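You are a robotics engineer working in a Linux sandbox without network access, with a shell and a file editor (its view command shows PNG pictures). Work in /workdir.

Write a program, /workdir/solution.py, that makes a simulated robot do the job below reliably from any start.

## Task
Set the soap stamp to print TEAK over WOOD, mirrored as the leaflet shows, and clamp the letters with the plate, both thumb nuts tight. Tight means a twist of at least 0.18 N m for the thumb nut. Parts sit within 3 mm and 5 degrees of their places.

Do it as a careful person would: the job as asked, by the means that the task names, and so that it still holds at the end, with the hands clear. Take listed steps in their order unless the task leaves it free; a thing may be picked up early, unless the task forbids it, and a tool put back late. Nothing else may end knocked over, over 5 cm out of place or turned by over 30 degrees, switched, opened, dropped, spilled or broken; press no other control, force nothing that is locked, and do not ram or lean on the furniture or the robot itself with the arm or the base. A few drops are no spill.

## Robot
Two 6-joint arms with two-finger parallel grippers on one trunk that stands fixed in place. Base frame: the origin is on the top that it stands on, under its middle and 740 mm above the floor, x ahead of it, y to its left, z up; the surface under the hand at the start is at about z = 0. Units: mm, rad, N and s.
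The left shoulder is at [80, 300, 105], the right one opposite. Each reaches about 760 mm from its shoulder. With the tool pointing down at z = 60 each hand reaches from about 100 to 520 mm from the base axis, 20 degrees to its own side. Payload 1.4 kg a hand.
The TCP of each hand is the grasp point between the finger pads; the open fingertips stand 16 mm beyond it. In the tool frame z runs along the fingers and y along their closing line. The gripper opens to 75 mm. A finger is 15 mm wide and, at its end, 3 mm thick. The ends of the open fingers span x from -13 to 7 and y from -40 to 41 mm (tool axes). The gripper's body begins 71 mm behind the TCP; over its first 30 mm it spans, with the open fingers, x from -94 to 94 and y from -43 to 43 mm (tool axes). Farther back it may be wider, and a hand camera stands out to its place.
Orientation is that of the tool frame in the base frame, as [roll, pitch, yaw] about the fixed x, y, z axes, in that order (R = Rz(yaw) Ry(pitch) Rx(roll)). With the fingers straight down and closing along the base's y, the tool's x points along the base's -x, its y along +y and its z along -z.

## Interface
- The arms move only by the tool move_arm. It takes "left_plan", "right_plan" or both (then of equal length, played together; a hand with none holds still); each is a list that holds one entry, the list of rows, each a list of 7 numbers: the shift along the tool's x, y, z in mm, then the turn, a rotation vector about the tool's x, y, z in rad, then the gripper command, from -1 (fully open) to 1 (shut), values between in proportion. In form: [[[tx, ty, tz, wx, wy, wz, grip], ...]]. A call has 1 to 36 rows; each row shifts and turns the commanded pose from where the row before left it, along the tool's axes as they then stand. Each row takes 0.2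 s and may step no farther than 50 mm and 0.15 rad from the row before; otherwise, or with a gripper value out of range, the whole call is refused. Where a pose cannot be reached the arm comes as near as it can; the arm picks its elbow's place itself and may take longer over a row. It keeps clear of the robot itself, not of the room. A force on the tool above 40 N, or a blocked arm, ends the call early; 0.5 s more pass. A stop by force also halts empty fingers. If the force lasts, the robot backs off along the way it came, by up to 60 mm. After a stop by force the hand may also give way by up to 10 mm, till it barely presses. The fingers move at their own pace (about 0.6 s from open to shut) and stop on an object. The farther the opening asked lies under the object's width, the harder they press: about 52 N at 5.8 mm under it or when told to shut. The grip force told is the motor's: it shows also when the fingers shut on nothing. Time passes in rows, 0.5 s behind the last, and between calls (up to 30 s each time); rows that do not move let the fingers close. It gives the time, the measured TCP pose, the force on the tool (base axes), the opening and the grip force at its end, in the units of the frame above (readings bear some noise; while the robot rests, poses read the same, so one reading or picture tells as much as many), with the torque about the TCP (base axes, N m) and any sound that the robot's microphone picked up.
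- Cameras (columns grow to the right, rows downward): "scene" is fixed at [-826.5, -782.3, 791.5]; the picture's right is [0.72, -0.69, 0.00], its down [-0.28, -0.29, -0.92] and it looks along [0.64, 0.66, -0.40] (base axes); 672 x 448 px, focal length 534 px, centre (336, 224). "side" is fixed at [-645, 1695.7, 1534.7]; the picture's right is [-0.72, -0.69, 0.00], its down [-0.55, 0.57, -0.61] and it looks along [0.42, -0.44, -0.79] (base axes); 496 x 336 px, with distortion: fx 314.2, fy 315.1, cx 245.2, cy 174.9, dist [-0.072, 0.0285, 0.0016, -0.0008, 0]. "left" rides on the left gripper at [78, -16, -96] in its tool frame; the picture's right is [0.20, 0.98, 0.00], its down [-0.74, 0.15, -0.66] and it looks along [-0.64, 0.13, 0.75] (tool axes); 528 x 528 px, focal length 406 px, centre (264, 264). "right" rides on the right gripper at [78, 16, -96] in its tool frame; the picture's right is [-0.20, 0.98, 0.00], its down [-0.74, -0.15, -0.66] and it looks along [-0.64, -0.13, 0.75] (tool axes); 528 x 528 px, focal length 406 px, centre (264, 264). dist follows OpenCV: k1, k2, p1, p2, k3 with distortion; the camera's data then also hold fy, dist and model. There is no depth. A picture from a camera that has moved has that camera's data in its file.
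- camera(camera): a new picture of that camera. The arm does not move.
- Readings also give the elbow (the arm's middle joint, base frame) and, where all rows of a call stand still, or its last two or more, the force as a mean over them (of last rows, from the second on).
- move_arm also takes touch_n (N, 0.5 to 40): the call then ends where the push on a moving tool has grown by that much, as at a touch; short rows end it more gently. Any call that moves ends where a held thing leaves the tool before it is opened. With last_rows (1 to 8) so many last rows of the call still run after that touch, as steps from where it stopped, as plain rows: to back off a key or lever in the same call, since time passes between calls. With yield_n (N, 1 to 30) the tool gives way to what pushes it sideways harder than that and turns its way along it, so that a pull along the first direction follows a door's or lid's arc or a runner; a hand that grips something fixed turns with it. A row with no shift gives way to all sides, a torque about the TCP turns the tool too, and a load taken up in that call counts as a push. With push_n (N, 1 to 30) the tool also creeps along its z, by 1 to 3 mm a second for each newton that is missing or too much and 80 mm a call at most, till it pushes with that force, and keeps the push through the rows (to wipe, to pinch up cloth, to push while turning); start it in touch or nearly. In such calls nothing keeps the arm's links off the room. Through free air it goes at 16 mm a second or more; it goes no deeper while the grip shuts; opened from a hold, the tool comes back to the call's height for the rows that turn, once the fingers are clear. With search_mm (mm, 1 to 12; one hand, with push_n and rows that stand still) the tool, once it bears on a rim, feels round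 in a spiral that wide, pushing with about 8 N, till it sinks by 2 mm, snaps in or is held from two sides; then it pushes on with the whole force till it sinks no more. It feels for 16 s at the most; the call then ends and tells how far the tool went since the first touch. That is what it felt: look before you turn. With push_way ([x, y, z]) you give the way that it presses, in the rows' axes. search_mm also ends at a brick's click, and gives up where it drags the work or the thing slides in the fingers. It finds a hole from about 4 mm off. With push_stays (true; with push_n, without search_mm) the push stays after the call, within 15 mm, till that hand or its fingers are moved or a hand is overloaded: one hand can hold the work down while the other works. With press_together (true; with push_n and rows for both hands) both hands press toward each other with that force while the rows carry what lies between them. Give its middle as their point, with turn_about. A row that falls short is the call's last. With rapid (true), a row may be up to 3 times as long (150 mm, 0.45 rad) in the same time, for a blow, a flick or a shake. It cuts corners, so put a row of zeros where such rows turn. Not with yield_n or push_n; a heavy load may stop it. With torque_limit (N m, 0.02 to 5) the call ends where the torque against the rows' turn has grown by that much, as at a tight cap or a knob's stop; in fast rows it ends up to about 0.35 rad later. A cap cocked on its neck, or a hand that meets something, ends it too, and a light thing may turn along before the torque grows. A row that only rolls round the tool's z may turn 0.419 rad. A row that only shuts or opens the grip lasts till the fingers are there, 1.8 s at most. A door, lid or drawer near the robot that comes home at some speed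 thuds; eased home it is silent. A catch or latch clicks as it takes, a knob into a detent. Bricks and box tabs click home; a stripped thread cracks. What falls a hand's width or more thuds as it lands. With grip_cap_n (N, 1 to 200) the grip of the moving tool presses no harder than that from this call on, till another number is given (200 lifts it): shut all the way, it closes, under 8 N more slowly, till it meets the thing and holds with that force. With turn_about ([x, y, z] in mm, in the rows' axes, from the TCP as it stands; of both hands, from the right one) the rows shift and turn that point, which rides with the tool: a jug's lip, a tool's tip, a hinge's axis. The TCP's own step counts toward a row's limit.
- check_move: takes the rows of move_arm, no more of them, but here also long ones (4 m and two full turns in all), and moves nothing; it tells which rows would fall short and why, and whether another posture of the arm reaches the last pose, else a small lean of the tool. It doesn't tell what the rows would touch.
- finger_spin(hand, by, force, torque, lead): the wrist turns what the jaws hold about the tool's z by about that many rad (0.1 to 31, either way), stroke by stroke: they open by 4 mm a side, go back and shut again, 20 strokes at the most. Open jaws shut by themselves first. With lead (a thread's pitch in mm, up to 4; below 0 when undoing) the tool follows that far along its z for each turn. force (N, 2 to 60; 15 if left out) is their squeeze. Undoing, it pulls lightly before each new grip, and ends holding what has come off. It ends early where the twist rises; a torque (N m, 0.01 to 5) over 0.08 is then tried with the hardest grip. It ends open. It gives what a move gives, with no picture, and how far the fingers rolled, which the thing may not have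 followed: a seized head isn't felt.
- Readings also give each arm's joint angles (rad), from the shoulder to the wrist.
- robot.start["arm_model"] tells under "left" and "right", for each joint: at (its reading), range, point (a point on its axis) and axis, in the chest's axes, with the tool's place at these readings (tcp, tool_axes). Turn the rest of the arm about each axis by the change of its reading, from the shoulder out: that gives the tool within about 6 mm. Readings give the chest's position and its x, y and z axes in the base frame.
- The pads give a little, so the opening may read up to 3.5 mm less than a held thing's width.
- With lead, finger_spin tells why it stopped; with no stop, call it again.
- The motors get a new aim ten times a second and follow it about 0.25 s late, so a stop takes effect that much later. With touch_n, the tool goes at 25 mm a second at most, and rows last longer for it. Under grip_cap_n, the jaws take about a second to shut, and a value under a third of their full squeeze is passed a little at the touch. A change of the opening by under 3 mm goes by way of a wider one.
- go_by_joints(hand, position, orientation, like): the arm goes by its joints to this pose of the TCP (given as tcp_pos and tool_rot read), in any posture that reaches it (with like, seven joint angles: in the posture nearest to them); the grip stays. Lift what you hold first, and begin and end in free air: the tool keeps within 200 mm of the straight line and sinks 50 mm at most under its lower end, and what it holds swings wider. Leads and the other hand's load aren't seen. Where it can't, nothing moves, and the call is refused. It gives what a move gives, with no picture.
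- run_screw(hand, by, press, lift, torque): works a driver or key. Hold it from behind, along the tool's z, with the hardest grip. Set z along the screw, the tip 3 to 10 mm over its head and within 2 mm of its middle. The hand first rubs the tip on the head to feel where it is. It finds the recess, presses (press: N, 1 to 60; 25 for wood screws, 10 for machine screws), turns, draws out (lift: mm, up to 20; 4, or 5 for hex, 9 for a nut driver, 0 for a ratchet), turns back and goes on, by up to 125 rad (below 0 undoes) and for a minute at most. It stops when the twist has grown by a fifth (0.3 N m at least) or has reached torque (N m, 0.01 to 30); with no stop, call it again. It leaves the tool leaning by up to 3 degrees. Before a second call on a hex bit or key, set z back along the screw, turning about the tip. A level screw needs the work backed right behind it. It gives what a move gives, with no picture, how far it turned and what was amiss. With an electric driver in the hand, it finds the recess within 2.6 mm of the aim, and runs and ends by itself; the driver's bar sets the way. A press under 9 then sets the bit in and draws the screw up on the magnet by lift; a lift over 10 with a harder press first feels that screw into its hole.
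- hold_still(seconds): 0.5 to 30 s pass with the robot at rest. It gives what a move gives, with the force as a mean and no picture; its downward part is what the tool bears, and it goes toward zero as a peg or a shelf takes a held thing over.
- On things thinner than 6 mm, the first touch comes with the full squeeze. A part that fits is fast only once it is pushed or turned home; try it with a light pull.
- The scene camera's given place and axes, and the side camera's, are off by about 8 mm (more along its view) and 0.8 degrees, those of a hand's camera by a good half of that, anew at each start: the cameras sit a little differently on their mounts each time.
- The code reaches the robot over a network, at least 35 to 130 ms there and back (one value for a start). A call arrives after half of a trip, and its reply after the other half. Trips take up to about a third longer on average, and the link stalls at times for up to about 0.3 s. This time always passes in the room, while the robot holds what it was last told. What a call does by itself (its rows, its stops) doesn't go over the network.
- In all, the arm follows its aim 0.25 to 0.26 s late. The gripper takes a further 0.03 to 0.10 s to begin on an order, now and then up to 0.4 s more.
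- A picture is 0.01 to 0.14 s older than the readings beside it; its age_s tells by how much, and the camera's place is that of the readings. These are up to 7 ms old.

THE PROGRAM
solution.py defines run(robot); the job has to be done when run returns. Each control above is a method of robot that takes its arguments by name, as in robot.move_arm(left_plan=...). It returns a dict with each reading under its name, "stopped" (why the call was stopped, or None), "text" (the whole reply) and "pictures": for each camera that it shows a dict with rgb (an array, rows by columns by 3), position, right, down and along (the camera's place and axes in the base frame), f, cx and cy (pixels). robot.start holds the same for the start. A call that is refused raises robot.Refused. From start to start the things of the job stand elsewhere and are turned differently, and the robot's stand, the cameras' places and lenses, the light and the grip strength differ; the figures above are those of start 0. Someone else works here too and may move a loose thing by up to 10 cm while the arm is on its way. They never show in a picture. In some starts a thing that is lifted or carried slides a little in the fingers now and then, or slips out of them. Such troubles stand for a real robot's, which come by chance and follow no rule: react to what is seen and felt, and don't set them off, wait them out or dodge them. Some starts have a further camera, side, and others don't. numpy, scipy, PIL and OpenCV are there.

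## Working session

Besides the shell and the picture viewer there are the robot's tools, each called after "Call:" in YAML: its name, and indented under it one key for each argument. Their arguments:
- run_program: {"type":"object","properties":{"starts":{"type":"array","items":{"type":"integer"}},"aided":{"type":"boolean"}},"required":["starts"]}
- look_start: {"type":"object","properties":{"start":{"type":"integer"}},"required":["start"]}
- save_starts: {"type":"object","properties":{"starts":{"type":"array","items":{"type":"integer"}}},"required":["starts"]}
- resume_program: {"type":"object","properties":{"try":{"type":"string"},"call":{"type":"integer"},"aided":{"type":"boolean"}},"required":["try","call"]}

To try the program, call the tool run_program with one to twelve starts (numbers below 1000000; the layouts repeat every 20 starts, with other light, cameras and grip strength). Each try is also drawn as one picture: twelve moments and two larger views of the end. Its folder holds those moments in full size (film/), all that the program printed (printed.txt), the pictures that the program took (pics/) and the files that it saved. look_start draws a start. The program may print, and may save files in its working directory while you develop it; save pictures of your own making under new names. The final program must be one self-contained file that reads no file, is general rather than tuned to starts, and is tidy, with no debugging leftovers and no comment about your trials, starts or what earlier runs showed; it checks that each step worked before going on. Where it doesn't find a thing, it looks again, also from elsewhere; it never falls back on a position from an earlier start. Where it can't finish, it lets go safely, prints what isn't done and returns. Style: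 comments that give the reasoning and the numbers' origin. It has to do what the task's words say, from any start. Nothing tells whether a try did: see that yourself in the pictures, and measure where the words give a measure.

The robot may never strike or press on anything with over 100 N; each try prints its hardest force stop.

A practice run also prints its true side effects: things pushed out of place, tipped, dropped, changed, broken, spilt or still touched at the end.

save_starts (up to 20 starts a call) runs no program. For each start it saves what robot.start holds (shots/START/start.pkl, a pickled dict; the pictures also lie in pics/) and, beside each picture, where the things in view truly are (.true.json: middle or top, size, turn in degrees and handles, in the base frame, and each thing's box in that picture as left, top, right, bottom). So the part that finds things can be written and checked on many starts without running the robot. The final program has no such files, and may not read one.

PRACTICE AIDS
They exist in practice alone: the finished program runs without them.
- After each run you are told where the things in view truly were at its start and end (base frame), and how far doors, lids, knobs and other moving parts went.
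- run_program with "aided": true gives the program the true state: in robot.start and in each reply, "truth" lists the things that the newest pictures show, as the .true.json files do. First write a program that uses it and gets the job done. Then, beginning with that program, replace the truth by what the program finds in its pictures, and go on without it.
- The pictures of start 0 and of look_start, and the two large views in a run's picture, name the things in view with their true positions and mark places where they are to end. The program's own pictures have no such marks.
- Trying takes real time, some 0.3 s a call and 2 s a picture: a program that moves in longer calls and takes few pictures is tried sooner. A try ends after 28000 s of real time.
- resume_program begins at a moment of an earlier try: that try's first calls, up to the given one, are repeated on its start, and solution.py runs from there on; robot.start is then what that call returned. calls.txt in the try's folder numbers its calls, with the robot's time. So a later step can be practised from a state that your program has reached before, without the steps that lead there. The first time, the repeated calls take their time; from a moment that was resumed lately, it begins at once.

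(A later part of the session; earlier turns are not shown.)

```bash
cd /workdir; cat src/c_vision.py src/e_finding.py
```

```text
# ----------------------------------------------------------------------------------------------
# Pictures
# ----------------------------------------------------------------------------------------------

# The left hand is the mirror image of the right one.
HANDED = {"left": -1, "right": 1}
MOUNT = {side: pose((78.3, 16.2 * sign, -96.2), Rotation.from_matrix(
    [[-0.2029 * sign, -0.7384, -0.6432], [0.9792, -0.1528 * sign, -0.1335 * sign],
     [0.0, -0.6569, 0.7540]]).as_matrix()) for side, sign in HANDED.items()}
FULL_OPENING = 75.0

# The outline of a finger as the hand's camera sees it, as (tool x, outwards from the pad, tool z):
# tip, outside of the tip, knee, root, and both ends of the pad's far edge. First the finger on
# the camera's side, then the other.
FINGER_OUTLINES = np.array([
    [(5.1, 0, 16), (6.5, 1.8, 13.9), (6.5, 6.6, -13.1), (6.6, 19.9, -45.1), (-15.5, 0, 14.3), (-41.9, 0, -37.6)],
    [(5.0, 0, 16), (7.4, 1.3, 13.2), (7.5, 5.9, -13.7), (8.0, 18.7, -45.5), (-8.7, 0, 13.2), (-45.0, 0, -36.8)]])
# Cross-sections of a finger: tool z, far edge, near edge, thickness.
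FINGER_SECTIONS = np.array([(16, -7, 5.5, 1.5), (13, -9.5, 7, 2.2), (-13, -28, 7, 6.6),
                            (-45, -51, 7.5, 20), (-71, -69, 7.5, 22)])


def finger_corners(opening, sign, sections):
    return np.array([(x, sign * (opening / 2 + outwards), z) for z, far, near, thick in sections
                     for x in (far, near) for outwards in (0, thick)])


def glare(colours):
    """1 where the lamp's reflection has washed out the hue, as it may on a whole face."""
    return ramp(colours.mean(-1), 200, 225)


class Shot:
    """One picture of a hand camera, with where that camera stood."""

    def __init__(self, picture, side, opening, white):
        self.side, self.opening = side, opening
        self.focal = picture["f"]
        self.centre = np.array([picture["cx"], picture["cy"]]) - 0.5     # pixels count from 0
        axes = np.array([picture["right"], picture["down"], picture["along"]]).T
        self.reading = pose(picture["position"], Rotation.from_matrix(axes).as_matrix())
        self.camera = self.reading              # in the base frame; calibration improves on it
        self.hand = inverse(MOUNT[side])        # the tool's frame in the camera's
        self.raw = np.asarray(picture["rgb"])
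        self.size = np.array(self.raw.shape[1::-1])
        self.balance(white)

    def balance(self, white):
        """Takes out the colour cast. The materials are told apart by hue, as shadows are deep."""
        self.rgb = cv2.GaussianBlur(self.raw * np.float32(white.mean() / white), (0, 0), 0.6)

    def channel(self, colour, rgb=None):
        red, green, blue = np.moveaxis(self.rgb if rgb is None else rgb, -1, 0)
        excess = {"blue": lambda: blue - red,
                  "red": lambda: red - np.maximum(green, blue),
                  "steel": lambda: 2 * (np.minimum(red, blue) - green),      # all round it is green, blue or yellow
                  # Wood is as yellow as brass, but redder.
                  "brass": lambda: np.minimum(red, green) - blue - 0.5 * np.maximum(red - green, 0)}
        return excess[colour]() / (red + green + blue + 15)

    def project(self, frame, points):
        """Pixels of points that are given in a frame, itself given in the camera's."""
        seen = apply(frame, points)
        return seen[..., :2] / np.maximum(seen[..., 2:], 1) * self.focal + self.centre

    def seen_from_here(self, frame):
        return inverse(self.camera) @ frame

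    def pixel_of(self, point):
        return self.project(inverse(self.camera), point)

    def point_at(self, pixels, height):
        """Where the rays through these pixels come down to that height."""
        flat = (np.asarray(pixels, float) - self.centre) / self.focal
        rays = np.concatenate([flat, np.ones_like(flat[..., :1])], -1) @ self.camera[:3, :3].T
        return self.camera[:3, 3] + rays * (height - self.camera[2, 3]) / np.minimum(rays[..., 2:], -1e-3)

    def paint(self, mask, frame, solids, value=1, corner=(0, 0)):
        for solid in solids:
            if apply(frame, solid)[:, 2].min() > 5:
                pixels = np.round((self.project(frame, solid) - corner) * 16).astype(np.int32)
                cv2.fillConvexPoly(mask, cv2.convexHull(pixels), value, shift=4)
        return mask

    def blank(self):
        return np.zeros(self.raw.shape[:2], np.uint8)

    def finger_mask(self):
        solids = [finger_corners(self.opening, sign, FINGER_SECTIONS[i:i + 2])
                  for sign in (-1, 1) for i in range(len(FINGER_SECTIONS) - 1)]
        return self.paint(self.blank(), self.hand, solids)

    def cover(self, things, border):
        """Mask of these things (frame in the camera's, shape), widened by a border in pixels."""
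        mask = self.blank()
        for frame, shape in things:
            self.paint(mask, frame, shape.solids)
        return cv2.dilate(mask, np.ones((border, border), np.uint8))

    def open_view(self, things=(), border=3):
        """Pixels that neither the hand nor these things cover."""
        mask = self.finger_mask() | self.cover(things, border)
        self.paint(mask, self.hand, [np.array(list(itertools.product((-50, 9), (-70, 70), (-56, -110))), float)])
        mask[:2] = mask[-2:] = mask[:, :2] = mask[:, -2:] = 1
        return cv2.dilate(mask, np.ones((5, 5), np.uint8)) == 0

    @staticmethod
    def well_inside(view):
        return cv2.erode(np.uint8(view), np.ones((31, 31), np.uint8), borderValue=0) > 0

    def look_up(self, mask, pixels):
        column, row = np.clip(np.round(pixels), 0, self.size - 1).astype(int).T
        return mask[row, column]

    def across(self, pixels, normals, offsets):
        """Colours along each normal, averaged over a little of the edge."""
        along = np.c_[normals[:, 1], -normals[:, 0]]
        total = 0
        for aside in (-1.2, 0, 1.2):
            at = np.float32((pixels + aside * along)[:, None] + offsets[:, None] * normals[:, None])
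            total = total + cv2.remap(self.rgb, at[..., 0], at[..., 1], cv2.INTER_LINEAR,
                                      borderMode=cv2.BORDER_REPLICATE)
        return total / 3

    def normals(self, frame, points, directions, outwards):
        pixels = self.project(frame, points)
        along = unit(self.project(frame, points + 0.1 * directions) - pixels)
        normals = np.c_[-along[:, 1], along[:, 0]]
        leaving = ((self.project(frame, points + 0.1 * outwards) - pixels) * normals).sum(1)
        return pixels, normals * np.where(leaving < 0, -1, 1)[:, None]


def strongest(evidence, sharpness, offsets, reach):
    """For each row, the offset of the best peak of evidence, set finely by the peak of sharpness."""
    peaks = np.zeros(evidence.shape, bool)
    peaks[:, 2:-2] = (evidence[:, 2:-2] >= evidence[:, 1:-3]) & (evidence[:, 2:-2] > evidence[:, 3:-1])
    worth = np.where(peaks & (evidence > 1), np.sqrt(np.abs(evidence)), 0) * np.exp(-0.5 * (offsets / reach) ** 2)
    close = np.abs(np.arange(len(offsets)) - worth.argmax(1)[:, None]) <= 2
    best = np.clip(np.where(close, sharpness, -np.inf).argmax(1), 1, len(offsets) - 2)
    before, at, after = (sharpness[np.arange(len(best)), best + i] for i in (-1, 0, 1))
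    fine = np.clip(0.25 * (before - after) / np.minimum(before - 2 * at + after, -1e-6), -0.25, 0.25)
    return offsets[best] + fine, worth.max(1) > 0


def match_edges(shot, shape, frame, view, reach, folds):
    """Finds the shape's visible edges within reach pixels of where the frame puts them."""
    points, directions, face, other, kind = np.split(shape.edges, [3, 6, 9, 12], axis=1)
    eye = inverse(frame)[:3, 3]
    facing, other_facing = ((unit(eye - points) * normal).sum(1) for normal in (face, other))
    rim = kind[:, 0] == RIM
    outline = (facing * other_facing < 0) & (~rim | (facing > 0) & (shape.colour != "blue"))
    fold = (facing > 0.06) & (other_facing > 0.06)
    outwards = np.where(outline[:, None], face + other, other)
    if len(shape.solids) > 1:       # an outline in front of the part itself has no change of hue
        on_itself = outline & shape.meets(eye, points + 0.4 * outwards, beyond=True)
        hidden = shape.meets(eye, points)
        outline, fold = outline & ~on_itself & ~hidden, fold & ~hidden
    wanted = (outline & (folds | ~rim) | fold & folds) & shot.look_up(view, shot.project(frame, points))
    if wanted.sum() < 8:
        return None
    points, outline, rim = points[wanted], outline[wanted, None], rim[wanted, None]
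    pixels, normals = shot.normals(frame, points, directions[wanted], outwards[wanted])
    offsets = np.arange(-reach - 2, reach + 2.01, 0.5)
    colours = shot.across(pixels, normals, offsets)
    hue = shot.channel(shape.colour, colours)
    change = colours[:, 2:] - colours[:, :-2]
    brightness = colours.mean(2)[:, 1:-1] + 12
    # The wall of an opening is darker than the face round it. 1 is what stands out of the grain.
    sharpness = np.where(rim, -change.mean(2), np.linalg.norm(change, axis=2) / np.sqrt(3))
    leaves_part = np.maximum((hue[:, :-2] - hue[:, 2:]) / 0.02, -glare(colours[:, :-2]) * change.mean(2) / 8)
    evidence = np.where(outline & ~rim, leaves_part, sharpness / brightness / 0.04)
    found_at, found = strongest(evidence, sharpness, offsets[1:-1], reach)
    return points[found], (pixels + normals * found_at[:, None])[found], normals[found], len(points)


class Fit:
    """A frame in the camera's frame, with how well the picture bears it out."""

    def __init__(self, frame, information, matched, expected):
        self.frame, self.information, self.matched = frame, information, matched
        self.share = matched / max(expected, 1)


def align(shot, matcher, frame, guess, trust, stages):
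    """Moves the frame till its edges lie on those that the matcher finds, drawn towards the guess."""
    for reach, folds in stages:
        matches = matcher(frame, reach, folds)
        if matches is None or len(matches[0]) < 6:
            return Fit(guess, np.zeros((6, 6)), 0, 1)
        points, pixels, normals, expected = matches
        spread = max(0.5, reach / 4)
        for _ in range(3):
            misses = ((pixels - shot.project(frame, points)) * normals).sum(1)
            seen = apply(frame, points)
            slope = np.c_[normals, -(normals * seen[:, :2]).sum(1) / seen[:, 2]] * shot.focal / seen[:, 2:]
            slope = slope @ frame[:3, :3]
            slopes = np.c_[slope, np.cross(points, slope)]
            # Neighbours on an edge err alike, so each counts for a quarter; outliers for less.
            weight = 0.25 / (spread ** 2 + misses ** 2)
            information = (slopes.T * weight) @ slopes
            frame = nudged(frame, np.linalg.solve(
                information + trust, slopes.T @ (weight * misses) + trust @ difference(frame, guess)))
    return Fit(frame, information, int((np.abs(misses) < 0.9).sum()), expected)


def fit_shape(shot, shape, guess, trust, reach, view=None, restarts=0):
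    """Fits a shape from a guess that is within about reach pixels; poor fits are tried anew."""
    view = shot.open_view() if view is None else view

    def matcher(frame, within, folds):
        return match_edges(shot, shape, frame, view, within, folds)

    coarse = [(r, False) for r in (35, 25, 14, 8, 5) if r <= reach]
    fine = [(3, True), (2, True), (2, True)]
    best = align(shot, matcher, guess, guess, trust, coarse + [(4, True)] * (reach >= 4) + fine)
    scatter = np.linalg.cholesky(np.linalg.inv(trust + weights(2, 2, 1.5, *[1.5 / np.ptp(shape.corners)] * 3)))
    dice = np.random.default_rng(0)
    for _ in range(restarts):
        if best.share > 0.85:
            break
        again = align(shot, matcher, nudged(best.frame, scatter @ dice.normal(size=6)), guess, trust,
                      [(7, True), (5, True)] + fine)
        best = again if again.matched > best.matched else best
    return best


def fit_fingers(shots):
    """The tool's frame in the camera's, from the outline of the open fingers in these shots."""
    first = shots[0]
    rows = []
    for outline, sign in zip(FINGER_OUTLINES, HANDED[first.side] * np.array([1, -1])):
        corners = (outline + (0, first.opening / 2, 0)) * (1, sign, 1)
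        lines = [(0, 1, 2, Z), (1, 2, 8, Y), (2, 3, 8, Y), (4, 5, 12, -X - Y)]
        for start, end, count, outwards in lines + [(0, 4, 3, Z - Y)] * int(sign != HANDED[first.side]):
            along = corners[end] - corners[start]
            for share in (np.arange(count) + 1) / (count + 1) * (0.65 if end == 3 else 1):
                rows.append(np.r_[corners[start] + share * along, unit(along), outwards * (1, sign, 1)])
    points, directions, outwards = np.split(np.array(rows), 3, axis=1)

    def matcher(frame, reach, _):
        # The fingers are darker than the ground, and they alone stand still from shot to shot.
        pixels, normals = first.normals(frame, points, directions, outwards)
        offsets = np.arange(-reach - 2, reach + 2.01, 0.5)
        grey = np.percentile([shot.across(pixels, normals, offsets).mean(2) for shot in shots], 70, axis=0)
        rise = grey[:, 2:] - grey[:, :-2]
        found_at, found = strongest(rise / 3, rise, offsets[1:-1], reach)
        return points[found], (pixels + normals * found_at[:, None])[found], normals[found], len(points)

    # The mount is off by about 5 mm but only 0.3 degrees an axis.
    guess = inverse(MOUNT[first.side])
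    return align(first, matcher, guess, guess, weights(6, 6, 8, 0.002, 0.002, 0.002),
                 [(reach, False) for reach in (50, 35, 20, 10, 5, 3, 2)])


# ----------------------------------------------------------------------------------------------
# Finding the parts in pictures
# ----------------------------------------------------------------------------------------------

# Halfway between the hue of each material and that of the nearest other one (wood, or the board).
HUE_LIMIT = {"blue": 0.09, "steel": -0.045, "brass": 0.09, "red": 0.2}

# The raised letters as they read on the blocks, that is mirrored: strokes 1.8 mm wide. N, I and L
# lie on the board as well and must not be mistaken for the others.
STROKES = {
    "T": [[(-5.5, 5.5), (5.5, 5.5)], [(0, 5.5), (0, -5.5)]],
    "E": [[(-5, 5.5), (4.3, 5.5), (4.3, -5.5), (-5, -5.5)], [(4.3, 0), (-3, 0)]],
    "A": [[(-5.3, -5.5), (0, 5.5), (5.3, -5.5)], [(-3, -1.4), (3, -1.4)]],
    "K": [[(4.2, 5.5), (4.2, -5.5)], [(-4.5, 5.5), (3.8, 0), (-4.5, -5.5)]],
    "W": [[(-5.7, 5.5), (-3, -5.5), (0, 2), (3, -5.5), (5.7, 5.5)]],
    "O": [[(-2.3, 5.4), (2.3, 5.4), (5.3, 2.3), (5.3, -2.3), (2.3, -5.4), (-2.3, -5.4), (-5.3, -2.3),
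           (-5.3, 2.3), (-2.3, 5.4)]],
    "D": [[(4.2, 5.5), (4.2, -5.5), (-1, -5.5), (-5.2, -2.3), (-5.2, 2.3), (-1, 5.5), (4.2, 5.5)]],
    "N": [[(-4.6, 5.5), (-4.6, -5.5), (4.6, 5.5), (4.6, -5.5)]],
    "I": [[(0, 5.5), (0, -5.5)]],
    "L": [[(3.7, 5.5), (3.7, -5.5), (-4.3, -5.5)]]}
LETTERS = "".join(STROKES)
# A letter counts as read where its votes lead by this much. One good view gives an O a lead of
# about 0.4 over a D, and the other letters over 1.
SURE = 0.4


def resting_turns(*families):
    return [[turn(yaw * DEG * Z) @ turn(np.array(tip) * DEG) for yaw in yaws] for tip, yaws in families]


# A block stands, lies on a flat side, or lies on its foot's flange with the head lower. A nut lies
# flat, leans on something, or stands on its rim.
RESTING = {
    BLOCK: resting_turns(((0, 0, 0), range(0, 180, 15)), ((0, 90, 0), range(0, 360, 15)),
                         ((96, 0, 0), range(0, 360, 15))),
    NUT: resting_turns(((0, 0, 0), [0]), *[((tip, 0, 0), range(0, 360, 30)) for tip in (20, 40, 60)],
                       ((90, 0, 0), range(0, 180, 20)))}


def evidence_of(shot, colour, view):
    """1 where a pixel has that colour, -1 where it hasn't, 0 where it is covered or washed out."""
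    return np.float32(np.clip((shot.channel(colour) - HUE_LIMIT[colour]) / 0.03, glare(shot.rgb) - 1, 1) * view)


def search_flat(shots, shape, height, middle, extent):
    """Likely frames, best first, of the holder or the plate with its top face at that height."""
    cell = 3.0
    steps = np.arange(-extent - 120, extent + 120, cell)
    grid = np.stack([*np.meshgrid(middle[0] + steps, middle[1] + steps), np.full((len(steps),) * 2, height)], -1)
    total = np.zeros(grid.shape[:2], np.float32)
    for shot in shots:
        pixels = np.float32(shot.pixel_of(grid))
        near = np.linalg.norm(grid - shot.camera[:3, 3], axis=-1) < 520
        total += near * cv2.remap(evidence_of(shot, shape.colour, shot.open_view()), pixels[..., 0], pixels[..., 1],
                                  cv2.INTER_LINEAR)
    total = np.clip(total, -1, 1)
    kernel_grid = np.stack(np.meshgrid(*[np.arange(-40, 41) * cell] * 2), -1)
    half, top = shape.corners.max(0)[:2], shape.corners[:, 2].max()
    found = []
    for yaw in np.arange(0, 180, 4) * DEG:
        outside = (np.abs(kernel_grid @ turn(yaw * Z)[:2, :2]) - half).max(-1)
        kernel = np.float32(np.where(outside < 0, 1, -0.7 * (outside > 3) * (outside < 18)))
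        _, score, _, (column, row) = cv2.minMaxLoc(cv2.matchTemplate(total, kernel, cv2.TM_CCORR))
        found.append((score / (outside < 0).sum(), lying_flat(*grid[row + 40, column + 40] - top * Z, yaw)))
    return sorted(found, key=lambda entry: -entry[0])


def read_letter(shot, frame, view):
    """How well each letter, at each quarter turn, matches the block's top face (correlation)."""
    ray = unit(inverse(frame)[:3, 3] - BODY_TOP * Z)
    steps = np.arange(-32, 33) / 4
    face = np.stack([*np.meshgrid(steps, steps), np.full((len(steps),) * 2, BODY_TOP)], -1)
    pixels = np.float32(shot.project(frame, face))
    inner = slice(6, -6)
    scores = np.zeros((len(LETTERS), 4))
    if ray[2] < 0.3 or shot.look_up(view, pixels[inner, inner].reshape(-1, 2)).mean() < 0.97:
        return scores
    seen = cv2.remap(shot.rgb[..., :2].sum(2), pixels[..., 0], pixels[..., 1], cv2.INTER_LINEAR)
    seen = np.log(np.minimum(seen, np.float32(np.percentile(seen[inner, inner], 85))) + 20)     # without glints
    # A raised stroke hides a strip of the face behind it, and a far one is blurred.
    hidden = -ray[:2] / ray[2] * (LETTER_TOP - 0.3 - BODY_TOP)
    blur = 4 * frame[2, 3] / shot.focal * 0.9
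    for (index, letter), quarter in itertools.product(enumerate(LETTERS), range(4)):
        drawn = np.full(seen.shape, 255, np.uint8)
        for stroke, share in itertools.product(STROKES[letter], np.linspace(0, 1, 2 + int(norm(hidden)))):
            corners = np.array(stroke) @ turn(quarter * np.pi / 2 * Z)[:2, :2].T + share * hidden
            cv2.polylines(drawn, [np.int32((corners * 4 + 32) * 16)], False, 0, 6, shift=4)
        drawn = cv2.GaussianBlur(np.float32(drawn), (0, 0), blur)[inner, inner]
        scores[index, quarter] = cv2.matchTemplate(seen, drawn, cv2.TM_CCOEFF_NORMED).max()
    return np.clip(scores, 0, 0.95)


class Sighting:
    """A part as one picture shows it. Its frame is in the base frame."""

    def __init__(self, shot, shape, fit, view):
        self.shape, self.share, self.frame = shape, fit.share, shot.camera @ fit.frame
        self.middle = apply(self.frame, shape.middle)
        self.distance = norm(self.middle - shot.camera[:3, 3])
        self.in_view = shot.look_up(view, shot.project(fit.frame, shape.edges[:, :3])).mean()
        self.votes, self.merit = np.zeros((len(LETTERS), 4)), fit.share
        if shape is BLOCK:
            scores = read_letter(shot, fit.frame, view)
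            # Log-likelihoods. Far, slanting and badly fitted faces are misread, so they count less.
            steepness = unit(inverse(fit.frame)[:3, 3] - BODY_TOP * Z)[2]
            self.votes = -np.log(1 - scores ** 2) * (
                ramp(steepness, 0.35, 0.7) * ramp(self.distance, 420, 270) * ramp(fit.share, 0.35, 0.7))
            # A letter's top points along the foot, which is plain to see on a lying block.
            self.votes[:, 1::2] *= self.frame[2, 2] > 0.9
            crosswise = scores[:, 1::2].max() > max(0.6, scores[:, ::2].max() + 0.08)
            self.merit += 0.25 * max(0, scores[:, ::2].max() - 0.5) - 0.3 * crosswise
        self.worth = self.merit * self.in_view ** 2 / self.distance


def sight(shot, shape, frame, view):
    """Fits a part that rests near this frame: its height and tilt are known better than its place."""
    tilt_spread = 0.15 if shape is NUT and frame[2, 2] < 0.99 else 0.03
    sightings = []
    # The flanges hardly show in a silhouette, so a standing block is tried both ways.
    for guess in [frame] + [spun(frame, np.pi / 2)] * int(shape is BLOCK and frame[2, 2] > 0.9):
        to_base = np.kron(np.eye(2), guess[:3, :3])
        trust = to_base.T @ weights(5, 5, 2.5, tilt_spread, tilt_spread, 0.15) @ to_base
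        guess = shot.seen_from_here(guess)
        fit = fit_shape(shot, shape, guess, trust, 8 if guess[2, 3] > 200 else 14, view, restarts=2)
        sightings.append(Sighting(shot, shape, fit, view))
    best = max(sightings, key=lambda sighting: sighting.merit)
    best.votes[:, ::2] += 3 * (best.share - min(s.share for s in sightings)) * ramp(best.distance, 420, 270)
    return best


def find_plate(shot, view, guess=None):
    """The plate, at the guess or wherever else the picture shows it; None if it doesn't."""
    def guesses():
        if guess is not None:
            yield guess
        middle = shot.point_at(shot.centre + (0, -100), RESTS_TOP)
        for score, frame in search_flat([shot], PLATE, RESTS_TOP, middle, 200)[:1]:
            if score > 0.2:
                yield frame

    for frame in guesses():
        fit = fit_shape(shot, PLATE, shot.seen_from_here(frame), weights(8, 8, 5, 0.06, 0.04, 0.06), 25, view, restarts=8)
        dbg("fit", "plate", shot, PLATE, fit, shot.seen_from_here(frame))  #DBG
        if fit.share > 0.6 and fit.matched > 40:
            return Sighting(shot, PLATE, fit, view)
    return None


def silhouette_matches(shot, shape, evidence, pixel, ground_at):
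    """For each way of resting, the frame whose silhouette covers most of the colour near this pixel."""
    ground = ground_at(shot.point_at(pixel, BOARD_TOP + 12))
    scale = min(1.0, 1.2 * apply(inverse(shot.camera), shot.point_at(pixel, ground + 12))[2] / shot.focal)
    to_patch = np.c_[scale * np.eye(2), 60 - scale * pixel]
    patch = cv2.warpAffine(evidence, to_patch, (120, 120))
    if shape is BLOCK:      # the dark letter is a part of it
        patch = cv2.morphologyEx(patch, cv2.MORPH_CLOSE, np.ones((5, 5), np.uint8))
    else:                   # only the dark bore tells which way a nut leans
        red = np.log(cv2.warpAffine(shot.rgb[..., 0], to_patch, (120, 120), borderValue=255) + 10)
        square = np.ones((11, 11), np.uint8)
        inside = cv2.erode(cv2.morphologyEx(patch, cv2.MORPH_CLOSE, square), square) > 0
        patch[inside & (cv2.morphologyEx(red, cv2.MORPH_BLACKHAT, square) > 0.4)] = -1
    results = []
    for family in RESTING[shape]:
        tried = []
        for rotation in family:
            height = ground - ((shape.corners - shape.middle) @ rotation[2]).min()
            frame = pose(shot.point_at(pixel, height) - rotation @ shape.middle, rotation)
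            drawn = np.zeros((76, 76), np.float32)
            parts = [(solid, 1) for solid in shape.solids]
            if shape is NUT and apply(inverse(frame), shot.camera[:3, 3])[2] > 60:
                parts.append((shape.edges[shape.edges[:, 12] == RIM, :3], -2))
            for solid, value in parts:
                corners = (shot.project(shot.seen_from_here(frame), solid) - pixel) * scale + 38
                cv2.fillConvexPoly(drawn, cv2.convexHull(np.int32(corners * 16)), value, shift=4)
            _, score, _, place = cv2.minMaxLoc(cv2.matchTemplate(patch, drawn, cv2.TM_CCORR))
            moved = shot.point_at(pixel + (np.array(place) - 22) / scale, height) - shot.point_at(pixel, height)
            tried.append((score, score / max(np.abs(drawn).sum(), 1), shifted(frame, moved)))
        results.append(max(tried, key=lambda entry: entry[0]))
    return sorted(results, key=lambda entry: -entry[0])


def find_parts(shot, shape, view, ground_at):
    """All blocks, or all nuts, that the picture shows within 420 mm."""
    evidence = evidence_of(shot, shape.colour, view)
    sightings = []
    for _ in range(14):
        depth = cv2.distanceTransform(np.uint8(cv2.GaussianBlur(evidence, (0, 0), 1) > 0.3), cv2.DIST_L2, 3)
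        _, radius, _, pixel = cv2.minMaxLoc(depth)
        if radius < 3:
            break
        pixel = np.array(pixel, float)
        distance = norm(shot.point_at(pixel, BOARD_TOP + 12) - shot.camera[:3, 3])
        done = cv2.circle(shot.blank(), tuple(pixel.astype(int)), int(radius + 3), 1, -1)
        if distance < 420 and radius * distance / shot.focal > 2.5:
            matches = silhouette_matches(shot, shape, evidence, pixel, ground_at)
            seen = [(score / matches[0][0], sight(shot, shape, frame, view)) for score, filled, frame in matches
                    if filled > 0.25 and score > 0.8 * matches[0][0]]
            seen = [(score + s.merit + 0.15 * (s.frame[2, 2] > 0.98), s) for score, s in seen if s.share > 0.35]
            if seen:
                sightings.append(max(seen, key=lambda entry: entry[0])[1])
                done |= shot.cover([(shot.seen_from_here(sightings[-1].frame), shape)], 5)
        evidence[done > 0] = np.minimum(evidence[done > 0], 0)
    return sightings
```

```bash
cd /workdir; cat src/f_bench.py src/h_plan.py
```

```text
# ----------------------------------------------------------------------------------------------
# What is known to lie on the bench
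# ----------------------------------------------------------------------------------------------

SEARCH_RANGE = 370.0        # mm from the camera, within which no part is overlooked


def hand_points(opening):
    """Points all over the hand (tool frame), each with the room that it needs in a fourth column.

    The room grows away from the fingertips, since the hand's tilt is only known to 2 degrees or so.
    """
    points = []
    sections = FINGER_SECTIONS[::-1]
    for z in (16, 13, 9, 5, 0, -6, -13, -21, -32, -45, -58):
        far, near, thick = (np.interp(z, sections[:, 0], sections[:, i]) for i in (1, 2, 3))
        points += [(x, sign * (opening / 2 + outwards), z, (16 - z) / 30) for sign in (-1, 1)
                   for x in np.linspace(far, near, 4 if z > -10 else 5) for outwards in (0, thick)]
    points += [(x, y, -71, 4) for x in np.linspace(-94, 94, 13) for y in np.linspace(-43, 43, 6)]
    points += [(x, y, z, 6) for x in (-94, -47, 0, 47, 98) for y in (-43, 0, 43) for z in (-101, -135)]
    points += [(*-WRIST_TO_TCP, 85)]        # the wrist, whose motor stands out
    return np.array(points)


def placed(tool, points):
    return np.c_[apply(tool, points[:, :3]), points[:, 3]]


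def clearance(points):
    """Room between such points and the table."""
    return (points[:, 2] - points[:, 3]).min()


class Thing:
    """A block, a nut or the plate."""

    def __init__(self, shape, frame):
        self.shape, self.frame, self.worth = shape, frame, 0.0
        self.votes = np.zeros((len(LETTERS), 4))        # for each letter at each quarter turn of the frame
        self.in_place = False       # put where it is to end
        self.looks = []             # poses of the tool from which it was looked at closely
        self.bad_grips = []         # arms and poses of the tool with which it could not be taken

    @property
    def middle(self):
        return apply(self.frame, self.shape.middle)

    @property
    def upright(self):
        return self.frame[2, 2] > 0.97

    @property
    def letter(self):
        return LETTERS[self.votes.max(1).argmax()] if self.votes.any() else None

    @property
    def symmetric(self):
        return self.letter in ("O", "N", "I")

    @property
    def lead(self):
        """By how much its letter, this way round, leads all other readings."""
        rivals = self.votes.copy()
        rivals[self.votes.max(1).argmax(), ::2 if self.symmetric else 4] = 0
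        return self.votes.max() - rivals.max()

    @property
    def known(self):
        return self.shape is not BLOCK or self.lead > SURE

    def absorb(self, sighting, newest_counts=False):
        """Takes over what a picture shows, where that is better than what was known."""
        count = {BLOCK: 4 if sighting.frame[2, 2] > 0.9 else 2, NUT: 12, PLATE: 2}[self.shape]
        twins = [spun(sighting.frame, 2 * np.pi * i / count) for i in range(count)]
        steps = int(np.argmin([norm(difference(self.frame, twin)[3:]) for twin in twins]))
        alike = norm(difference(self.frame, twins[steps])[3:]) < 0.5
        if newest_counts or sighting.worth > 0.9 * self.worth:
            self.frame, self.worth = twins[steps], sighting.worth
            self.votes *= alike
        elif not alike:
            return
        if self.shape is BLOCK:
            # Older votes fade, so that good views can overrule them.
            self.votes *= 1 - 0.1 * min(sighting.votes.max(), 2)
            self.votes += np.roll(sighting.votes, -steps * 4 // count, 1)
            best = self.votes[self.votes.max(1).argmax()]
            quarter = int((best[:2] + best[2:] if self.symmetric else best).argmax())
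            self.frame, self.votes = spun(self.frame, quarter * np.pi / 2), np.roll(self.votes, -quarter, 1)


class Bench:
    """The fixtures, placed by the holder's frame, and the loose things among them."""

    def __init__(self):
        self.holder, self.things = None, []
        # Boxes, as frame and half sizes, and how far they are padded. The robot refuses to bring a
        # hand within 70 mm of the axis of an arm's base.
        self.fixtures = [(pose(), (56, 56, 100), 0), (pose(-75 * X), (45, 35, 600), 0)]      # the mast
        self.fixtures += [(pose(base * (1, 1, 0)), (0, 0, 100), 76) for base in BASE.values()]
        # The places to search: all within the arms' reach.
        self.cells = np.array([(x, y, 20.0) for x in range(80, 720, 30) for y in range(-540, 541, 30)
                               if np.hypot(x - 60, abs(y) - 300) < 680])
        self.searched = np.zeros(len(self.cells), bool)
        self.last_loss = np.array([350.0, 0, 0])        # a search spreads from here

    def search_anew(self, around=None):
        room = self.obstacles(fixtures_only=True)
        self.searched = np.array([room(np.r_[cell + 20 * Z, 0][None]) < 8 for cell in self.cells])
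        self.last_loss = self.last_loss if around is None else around
        for thing in self.things:
            thing.looks = thing.looks[-1:]

    def set_holder(self, frame):
        self.holder = frame
        self.leaflet = frame @ pose((0, LEAFLET_Y, -HOLDER_TOP), turn(-LEAFLET_LEAN * X))
        length, depth, height = HOLDER_SIZE
        slope = LEAFLET_HEIGHT / np.cos(LEAFLET_LEAN)
        boxes = [((0, BOARD_Y, -HOLDER_TOP), (BOARD_SIZE[0] / 2, BOARD_SIZE[1] / 2, BOARD_TOP)),
                 (-height * Z, (length / 2, depth / 2, height)),
                 (-height * Z, (length / 2 + 12, 22, 7)), (-height * Z, (52, depth / 2 + 12, 7)),      # its stops
                 ((0, LEAFLET_Y + 100, -HOLDER_TOP), (LEAFLET_WIDTH / 2, 100, 4)),     # the leaflet's foot
                 ((0, LEAFLET_Y + 140, 0), (130, 60, 120)),                            # and its prop
                 ((0, WALL_Y + 100, 0), (2000, 100, 2000))]
        for side in (-1, 1):
            boxes += [(side * STUD_X * X, (3, 3, STUD_TOP)), ((side * RESTS_X, RESTS_Y, -HOLDER_TOP), (6, 46, RESTS_TOP))]
        self.fixtures[4:] = [(frame @ pose(middle), half, 0) for middle, half in boxes]
        self.fixtures += [(self.leaflet @ pose((0, 4, slope / 2)), (LEAFLET_WIDTH / 2, 4, slope / 2), 6)]

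    @property
    def on_rests(self):
        return self.holder @ pose((0, RESTS_Y, RESTS_TOP - HOLDER_TOP))

    def ground_at(self, point):
        """Height of what a thing would rest on there."""
        for plate in self.all(PLATE):
            if (np.abs(apply(inverse(plate.frame), point)[:2]) < PLATE.corners.max(0)[:2] - 4).all():
                return plate.frame[2, 3] + PLATE_SIZE[2]
        x, y, _ = apply(inverse(self.holder), point)
        if abs(x) < HOLDER_SIZE[0] / 2 - 4 and abs(y) < HOLDER_SIZE[1] / 2 - 4:
            return HOLDER_TOP
        return BOARD_TOP if self.inside_board(point) > 0 else 0.0

    def at_rest(self, thing, eye):
        """The thing's frame, brought down to the ground along the line of sight if it is near it."""
        frame = thing.frame
        if thing.upright:
            level = turn(np.cross(frame[:3, 2], Z)) @ frame[:3, :3]
            frame = pose(thing.middle - level @ thing.shape.middle, level)
        gap = apply(frame, thing.shape.corners)[:, 2].min() - self.ground_at(thing.middle)
        ray = unit(thing.middle - eye)
        return shifted(frame, ray * gap / max(-ray[2], 0.5)) if abs(gap) < 4.5 else frame

    def inside_board(self, point):
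        return (np.array(BOARD_SIZE) / 2 - np.abs(apply(inverse(self.holder), point)[:2] - (0, BOARD_Y))).min()

    def all(self, shape):
        return [thing for thing in self.things if thing.shape is shape]

    def loose(self, shape):
        return [thing for thing in self.all(shape) if not thing.in_place]

    def obstacles(self, ignoring=None, fixtures_only=False):
        """Returns a function that gives the least room left round points of four columns."""
        boxes = list(self.fixtures)
        for thing in self.things:
            if thing is not ignoring and not fixtures_only:
                solids = thing.shape.solids if thing.shape is BLOCK else [thing.shape.corners]
                boxes += [(thing.frame @ pose((s.max(0) + s.min(0)) / 2), np.ptp(s, axis=0) / 2, 0.3) for s in solids]
        frames, halves, paddings = (np.array(column, float) for column in zip(*boxes))
        into = np.linalg.inv(frames)[:, :3]

        def room(points):
            middle = points[:, :3].mean(0)
            extent = np.linalg.norm(points[:, :3] - middle, axis=1).max() + points[:, 3].max() + 30
            near = (np.abs(into[..., :3] @ middle + into[..., 3]) - halves).max(1) - paddings < extent
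            beyond = np.abs(into[near, :, :3] @ points[:, :3].T + into[near, :, 3:]) - halves[near, :, None]
            distance = np.linalg.norm(np.maximum(beyond, 0), axis=1) + np.minimum(beyond.max(1), 0) - paddings[near, None]
            return (np.minimum(distance.min(0, initial=np.inf), points[:, 2]) - points[:, 3]).min()

        return room

    def behind_leaflet(self, eye, points):
        eye, points = apply(inverse(self.leaflet), eye), apply(inverse(self.leaflet), np.atleast_2d(points))
        crossing = eye + (points - eye) * eye[1] / np.minimum(eye[1] - points[:, 1:2], -1e-6)
        return (points[:, 1] > -5) & (np.abs(crossing[:, 0]) < LEAFLET_WIDTH / 2 + 15)

    def take_in(self, shot, view, target=None):
        """Brings the things up to date with a picture. Returns whether it shows the target."""
        eye, found = shot.camera[:3, 3], False
        if target in self.loose(PLATE):
            sighting = find_plate(shot, view, target.frame)
            found = sighting is not None
            if found:
                target.absorb(sighting, True)
        for shape in (BLOCK, NUT):
            unseen = self.loose(shape)
            settled = [thing for thing in self.all(shape) if thing.in_place]
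            if target in unseen:
                sighting = sight(shot, shape, self.at_rest(target, eye), view)
                found = sighting.share > 0.7 and sighting.in_view > 0.5
                if found:
                    target.absorb(sighting, True)
                    unseen.remove(target)
                    settled.append(target)
            rest = view & (shot.cover([(shot.seen_from_here(thing.frame), shape) for thing in settled], 13) == 0)
            for sighting in sorted(find_parts(shot, shape, rest, self.ground_at), key=lambda s: -s.worth):
                if (self.behind_leaflet(eye, sighting.middle)[0]
                        or any(norm(thing.middle - sighting.middle) < 15 for thing in settled)):
                    continue
                thing = min(unseen, key=lambda t: norm(t.middle - sighting.middle), default=None)
                # Errors of the camera's pose grow with the distance; so did those of the earlier sighting.
                if thing is None or norm(thing.middle - sighting.middle) > 14 + 0.04 * sighting.distance:
                    crowded = any(norm(t.middle - sighting.middle) < 16 for t in self.all(shape))
                    if sighting.merit < 0.6 or sighting.in_view < 0.6 or crowded:
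                        continue
                    thing = Thing(shape, sighting.frame)
                    self.things.append(thing)
                else:
                    unseen.remove(thing)
                trusted = thing is target and sighting.share > 0.5
                thing.absorb(sighting, trusted)
                found |= trusted
            self.forget_missing(shot, view, unseen)
        self.searched |= (shot.look_up(shot.well_inside(view & (glare(shot.rgb) < 1)), shot.pixel_of(self.cells))
                          & ~self.behind_leaflet(eye, self.cells)
                          & (np.linalg.norm(self.cells - eye, axis=1) < SEARCH_RANGE))
        return found

    def forget_missing(self, shot, view, things):
        """Drops things whose place is in plain view and shows nothing of their colour."""
        for thing in things:
            frame = shot.seen_from_here(thing.frame)
            place = view & (shot.paint(shot.blank(), frame, thing.shape.solids) > 0)
            whole = shot.look_up(view, shot.project(frame, thing.shape.edges[:, :3])).mean() > 0.85
            if whole and place.any() and norm(frame[:3, 3]) < 340:
                if (evidence_of(shot, thing.shape.colour, view)[place] > -0.1).mean() < 0.1:
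                    self.things.remove(thing)
                    if thing.known:
                        self.search_anew(thing.middle)

    def free_spots(self, thing):
        """Frames in which a thing can be set down: flat and empty, on the board or close beside it."""
        if thing.shape is PLATE:
            return np.array([self.on_rests, spun(self.on_rests, np.pi)])
        room = self.obstacles(thing)
        spots = [np.r_[cell[:2], self.ground_at(cell)] for cell in self.cells[self.cells[:, 0] < 480]
                 if abs(self.inside_board(cell)) > 24 and self.inside_board(cell) > -90]
        ring = np.c_[np.vstack([(0, 0), polygon(0, 0, 16, 6), polygon(0, 0, 32, 14)]), np.full(21, 6), np.zeros(21)]
        return np.array([lying_flat(*spot, yaw * DEG) for spot in spots
                         if spot[2] <= BOARD_TOP and room(ring + np.r_[spot, 0]) > 2.5 for yaw in range(0, 360, 15)])
# ----------------------------------------------------------------------------------------------
# Choosing grips, places to change the grip, and points of view
# ----------------------------------------------------------------------------------------------

STRAIGHT = 18.0                         # mm that the hand comes straight along its fingers


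class Grips:
    """The ways to hold a shape: poses of the tool in its frame, and how much each is disliked."""

    def __init__(self, shape, width, yaws, pitches, places):
        """The places are those of the pads' middle, as (aside, height); the first is the best."""
        self.corners, self.width, self.opening = shape.corners, width, width + 13
        pitches = sorted({sign * pitch for sign in (-1, 1) for pitch in pitches})
        choices = list(itertools.product(yaws, pitches, places))
        self.places_each = len(places)
        self.dislike = np.array([abs(pitch) / 40 + np.abs(np.subtract(place, places[0])) @ (0.1, 0.2)
                                 for _, pitch, place in choices])
        self.poses = np.array([lying_flat(0, 0, height, yaw * DEG) @ pose(aside * X, turn(pitch * DEG * Y) @ DOWN)
                               @ pose(-PAD) for yaw, pitch, (aside, height) in choices])
        # Where there is no room otherwise, the fingers come less wide, or askew: a light part turns
        # into line as they close.
        tips = (0, -15, 15, -25, 25)
        skews = sorted(itertools.product(tips, tips, (0, -22, 22)), key=norm)[1:]
        self.approaches = [(pose(), self.opening), (pose(), width + 7)]
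        self.approaches += [(turn_about(places[0][1] * Z, np.array(skew) * DEG), width + 16) for skew in skews]

    def leaning(self, grip):
        """The tool's pose, over a spot, that sets the part upright on it.

        Tilted by over 40 degrees the hand's body would meet the ground. So the part may be let go
        on an edge of its sole, leaning by up to 16 degrees; it would topple only at 25.
        """
        axis = np.cross(grip[:3, 2], -Z)
        lean = turn(unit(axis) * np.clip(np.arccos(np.clip(-grip[2, 2], -1, 1)) - 38 * DEG, 0, 16 * DEG))
        return pose(-(self.corners @ lean[2]).min() * Z, lean) @ grip


# The tips go 12 mm down a block, 9 mm down a nut's wheel, across two of its flats, and 2.5 mm past
# the plate's underside, unless it lies on the board.
GRIPS = {BLOCK: Grips(BLOCK, BODY, range(0, 360, 90), (0, 8, 16, 24, 34, 44, 50, 56, 70, 84, 96, 110),
                      [(aside, 25) for aside in (0, -3, 3, -5.5, 5.5)] + [(aside, 17) for aside in (0, -4, 4)]),
         NUT: Grips(NUT, NUT_WIDTH, range(15, 360, 30), (0, 8, 16, 28, 40, 52), [(1.5, 12)]),
         PLATE: Grips(PLATE, PLATE_SIZE[1], (0, 180), (0, 8, 16), [(0, 2.5), (-8, 2.5), (8, 2.5), (0, 6.5)])}

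# How a thing is to be taken; direct tells whether that grip can bring it to its goal.
Plan = collections.namedtuple("Plan", "arm grip skew opening direct")


def strain(arm, tools, ways):
    """Cost of coming near the joints' limits at these poses, or on the way in; infinite beyond them.

    Each of the ways makes the poses on the way from the poses at its end.
    """
    margin = np.min([arm.margin(tools)] + [arm.margin(way(tools)) for way in ways], axis=0)
    return np.where((margin > SAFE_MARGIN) & arm.keeps_off_robot(tools), 8 * np.maximum(0.2 - margin, 0), np.inf)


def drawn_back(tools):
    return tools @ pose(-STRAIGHT * Z)


def moved_by(offset):
    return lambda tools: pose(offset) @ tools


def crowding(room, points, tool, ways, needed=1.2):
    """Cost of the hand's coming near other things at this pose or on the way in."""
    least = np.inf
    for there in [tool] + [way(tool) for way in ways]:
        least = min(least, room(placed(there, points)))
        if least < needed:
            return np.inf
    return 0.4 * max(0, 5 - least)


class Goal:
    """Where a part is to end: frames that are as good as one another, and the way in to them."""

    def __init__(self, frames, ways, opening, steepest, camera_side=np.zeros(3)):
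        self.frames, self.ways, self.opening, self.steepest = frames, ways, opening, steepest
        self.camera_side = camera_side      # where the hand's camera should stand, seen from the part

    def costs(self, arm, room, grips):
        """For each of these grips, the cost of the best frame and which one that is."""
        points = hand_points(self.opening)
        tools = np.array(self.frames)[:, None] @ grips
        costs = strain(arm, tools, self.ways) + np.where(-grips[:, 2, 2] > np.cos(self.steepest), 0, np.inf)
        costs += 0.7 * (norm(self.camera_side) - tools[..., :3, 0] @ self.camera_side)
        best = costs.argmin(0)
        costs = costs.min(0)
        for i in np.flatnonzero(np.isfinite(costs)):
            costs[i] += crowding(room, points, tools[best[i], i], self.ways)
        return costs, best


class Planner:
    """Plans one carry of a thing: to its goal, or to a spot from which that is nearer."""

    CHANGE = 3.0        # the cost of setting a thing down and taking it anew

    def __init__(self, arms, bench, thing, goal):
        self.arms, self.bench, self.thing, self.goal = arms, bench, thing, goal
        self.grips, self.room = GRIPS[thing.shape], bench.obstacles(thing)
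        self.points = hand_points(self.grips.opening)
        self.finals = {arm: goal.costs(arm, self.room, self.grips.poses)[0] + self.grips.dislike for arm in arms}

    def pick_costs(self, arm, frame, opening):
        tools, points = frame @ self.grips.poses, hand_points(opening)
        costs = strain(arm, tools, [drawn_back]) + 0.5 * (1 + tools[:, 2, 2]) + np.where(tools[:, 2, 2] < -0.5, 0, np.inf)
        for i in np.flatnonzero(np.isfinite(costs)):
            costs[i] += crowding(self.room, points, tools[i], [drawn_back])
        for side, bad in self.thing.bad_grips:
            alike = np.einsum("nij,ij->n", tools[:, :3, :3], bad[:3, :3]) > 2.9
            costs += 2.5 * alike * (side == arm.side and norm(bad[:3, 3] - frame[:3, 3]) < 50)
        return costs

    def choose_grip(self):
        """A plan, or None where no hand can take the thing."""
        for skew, opening in self.grips.approaches:
            picks = {arm: self.pick_costs(arm, self.thing.frame @ skew, opening) for arm in self.arms}
            arm = min(self.arms, key=lambda one: (picks[one] + self.finals[one]).min())
            totals = picks[arm] + self.finals[arm]
            if totals.min() > self.CHANGE:
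                holds = [hold for one in self.arms for hold in self.holds(one, picks[one] + self.grips.dislike, 30)]
                cost, hold, _ = self.choose_spot(holds)
                if cost + self.CHANGE < totals.min():
                    return Plan(*hold[:2], skew, opening, False)
            if np.isfinite(totals.min()):
                return Plan(arm, self.grips.poses[totals.argmin()], skew, opening, True)
        return None

    def holds(self, arm, costs, count):
        """So many holds of least cost, as (arm, grip, cost), each with another turn of the tool."""
        best = costs.reshape(-1, self.grips.places_each).argmin(1) + np.arange(0, len(costs), self.grips.places_each)
        return [(arm, self.grips.poses[i], costs[i]) for i in sorted(best, key=costs.item)[:count] if costs[i] < np.inf]

    @staticmethod
    def onward(frames, holds):
        """For a thing at each of these frames, the cost of the best of these holds and the tool's pose in it."""
        if not holds:
            return np.full(len(frames), np.inf), frames
        costs = np.array([strain(arm, frames @ grip, [drawn_back]) + cost for arm, grip, cost in holds])
        return costs.min(0), frames @ np.array([grip for _, grip, _ in holds])[costs.argmin(0)]

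    def choose_spot(self, holds):
        """The least cost of setting the thing down from one of these holds, that hold, and the tool's pose."""
        best = np.inf, None, None
        if not holds:
            return best
        spots = self.bench.free_spots(self.thing)
        costs, next_tools = self.onward(spots, [hold for arm in self.arms for hold in self.holds(arm, self.finals[arm], 6)])
        # Where the goal can't be reached from a spot, a spot near one from which it can is the next best.
        good = np.unique(spots[np.isfinite(costs), :3, 3], axis=0)
        remote = np.linalg.norm(spots[:, None, :3, 3] - good, axis=-1).min(1, initial=900) / 50
        endings = [(self.grips.leaning(hold[1]), hold, np.minimum(costs, 3 * self.CHANGE + remote), costs, next_tools)
                   for hold in holds if hold[1][2, 2] < -0.5]
        if not self.thing.upright:
            # It may also be laid down again as it lay, turned so that a slanting grip can stand it up.
            lying = pose(rotation=self.thing.frame[:3, :3])
            lying[2, 3] = -(self.grips.corners @ lying[2, :3]).min()
            slanting = [0 if grip[2, 2] < -0.5 and clearance(placed(lying @ grip, self.points)) > 2.5 else np.inf
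                        for grip in self.grips.poses] + self.grips.dislike
            costs, next_tools = self.onward(spots @ lying, [hold for arm in self.arms for hold in self.holds(arm, slanting, 4)])
            endings += [(lying @ hold[1], hold, costs + 5 * self.CHANGE + remote, costs, next_tools) for hold in holds]
        detour = np.linalg.norm(spots[:, :3, 3] - self.goal.frames[0][:3, 3], axis=1) / 400
        ways = [drawn_back, moved_by(15 * Z)]
        totals = np.array([cost + strain(arm, spots @ over_spot, ways) + rest + detour
                           for over_spot, (arm, _, cost), rest, _, _ in endings])
        # Crowding is slow to work out and only adds to the cost, so the cheapest are tried first.
        for flat in np.argsort(totals, axis=None)[:4000]:
            if totals.flat[flat] >= best[0]:
                break
            (over_spot, hold, _, costs, next_tools), i = endings[flat // len(spots)], flat % len(spots)
            total = totals.flat[flat] + crowding(self.room, self.points, spots[i] @ over_spot, ways)
            if total + costs[i] < np.inf:
                total += crowding(self.room, self.points, next_tools[i], [drawn_back])
            if total < best[0]:
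                best = total, hold, spots[i] @ over_spot
        return best


# Poses of the tool that have the origin in view, a little under the fingertips in the picture.
VIEWS = {side: np.array([
    pose(rotation=turn(yaw * DEG * Z) @ turn(-tilt * DEG * Y) @ turn(lean * DEG * X) @ DOWN)
    @ pose(-MOUNT[side][:3, 3] - distance * np.array([-np.sin(24 * DEG), 0, np.cos(24 * DEG)]))
    for yaw in range(0, 360, 15) for tilt in (-30, -15, 0, 15, 30, 45) for lean in (-20, 0, 20)
    for distance in (200, 235, 280, 340)]) for side in HANDED}


def choose_view(arms, bench, point, earlier, slants, normal=Z, searching=False):
    """An arm and a pose for a look at a point: close, unlike the earlier poses, and within a range
    of degrees from the normal. Seen from straight above, a flat face may mirror the lamp.

    In a search it is rather the pose that shows most of what has not been searched.
    """
    options = []
    for arm in arms:
        tools = pose(point) @ VIEWS[arm.side]
        cameras = tools @ inverse(arm.hand)
        rays = cameras[:, :3, 3] - point
        slant = np.degrees(np.arccos(np.clip(unit(rays) @ normal, -1, 1)))
        costs = (strain(arm, tools, []) + np.abs(slant - np.clip(slant, *slants)) / 8
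                 + 0.25 * np.abs(arm.joints_for(tools) - arm.joints).max(1)
                 + np.where(tools[:, 2, 3] > TRAVEL_HEIGHT + 18, 0, np.inf))
        costs += -3 * newly_seen(arm, bench, cameras) if searching else np.linalg.norm(rays, axis=1) / 100
        for other in earlier:
            costs += 3 * np.exp(2.5 * (np.einsum("nij,ij->n", tools[:, :3, :3], other[:3, :3]) - 3))
        options += [(costs[i], arm, tools[i]) for i in np.argsort(costs)[:150] if np.isfinite(costs[i])]
    room, points = bench.obstacles(), hand_points(FULL_OPENING)
    for _, arm, tool in sorted(options, key=lambda option: option[0]):
        if (room(placed(tool, points)) > 15
                and not bench.behind_leaflet((tool @ inverse(arm.hand))[:3, 3], point)[0]):
            return arm, tool
    return None, None


def newly_seen(arm, bench, cameras):
    """For each pose of the camera, how many unsearched cells it shows, as a share of the most."""
    seen = np.einsum("nci,nij->ncj", bench.cells[~bench.searched] - cameras[:, None, :3, 3], cameras[:, :3, :3])
    shot = arm.open_shot
    pixels = shot.project(np.eye(4), seen.reshape(-1, 3))
    shown = shot.look_up(shot.well_inside(shot.open_view()), pixels).reshape(seen.shape[:2])
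    counts = (shown & (np.linalg.norm(seen, axis=2) < SEARCH_RANGE)).sum(1)
    return counts / max(counts.max(), 1)
```

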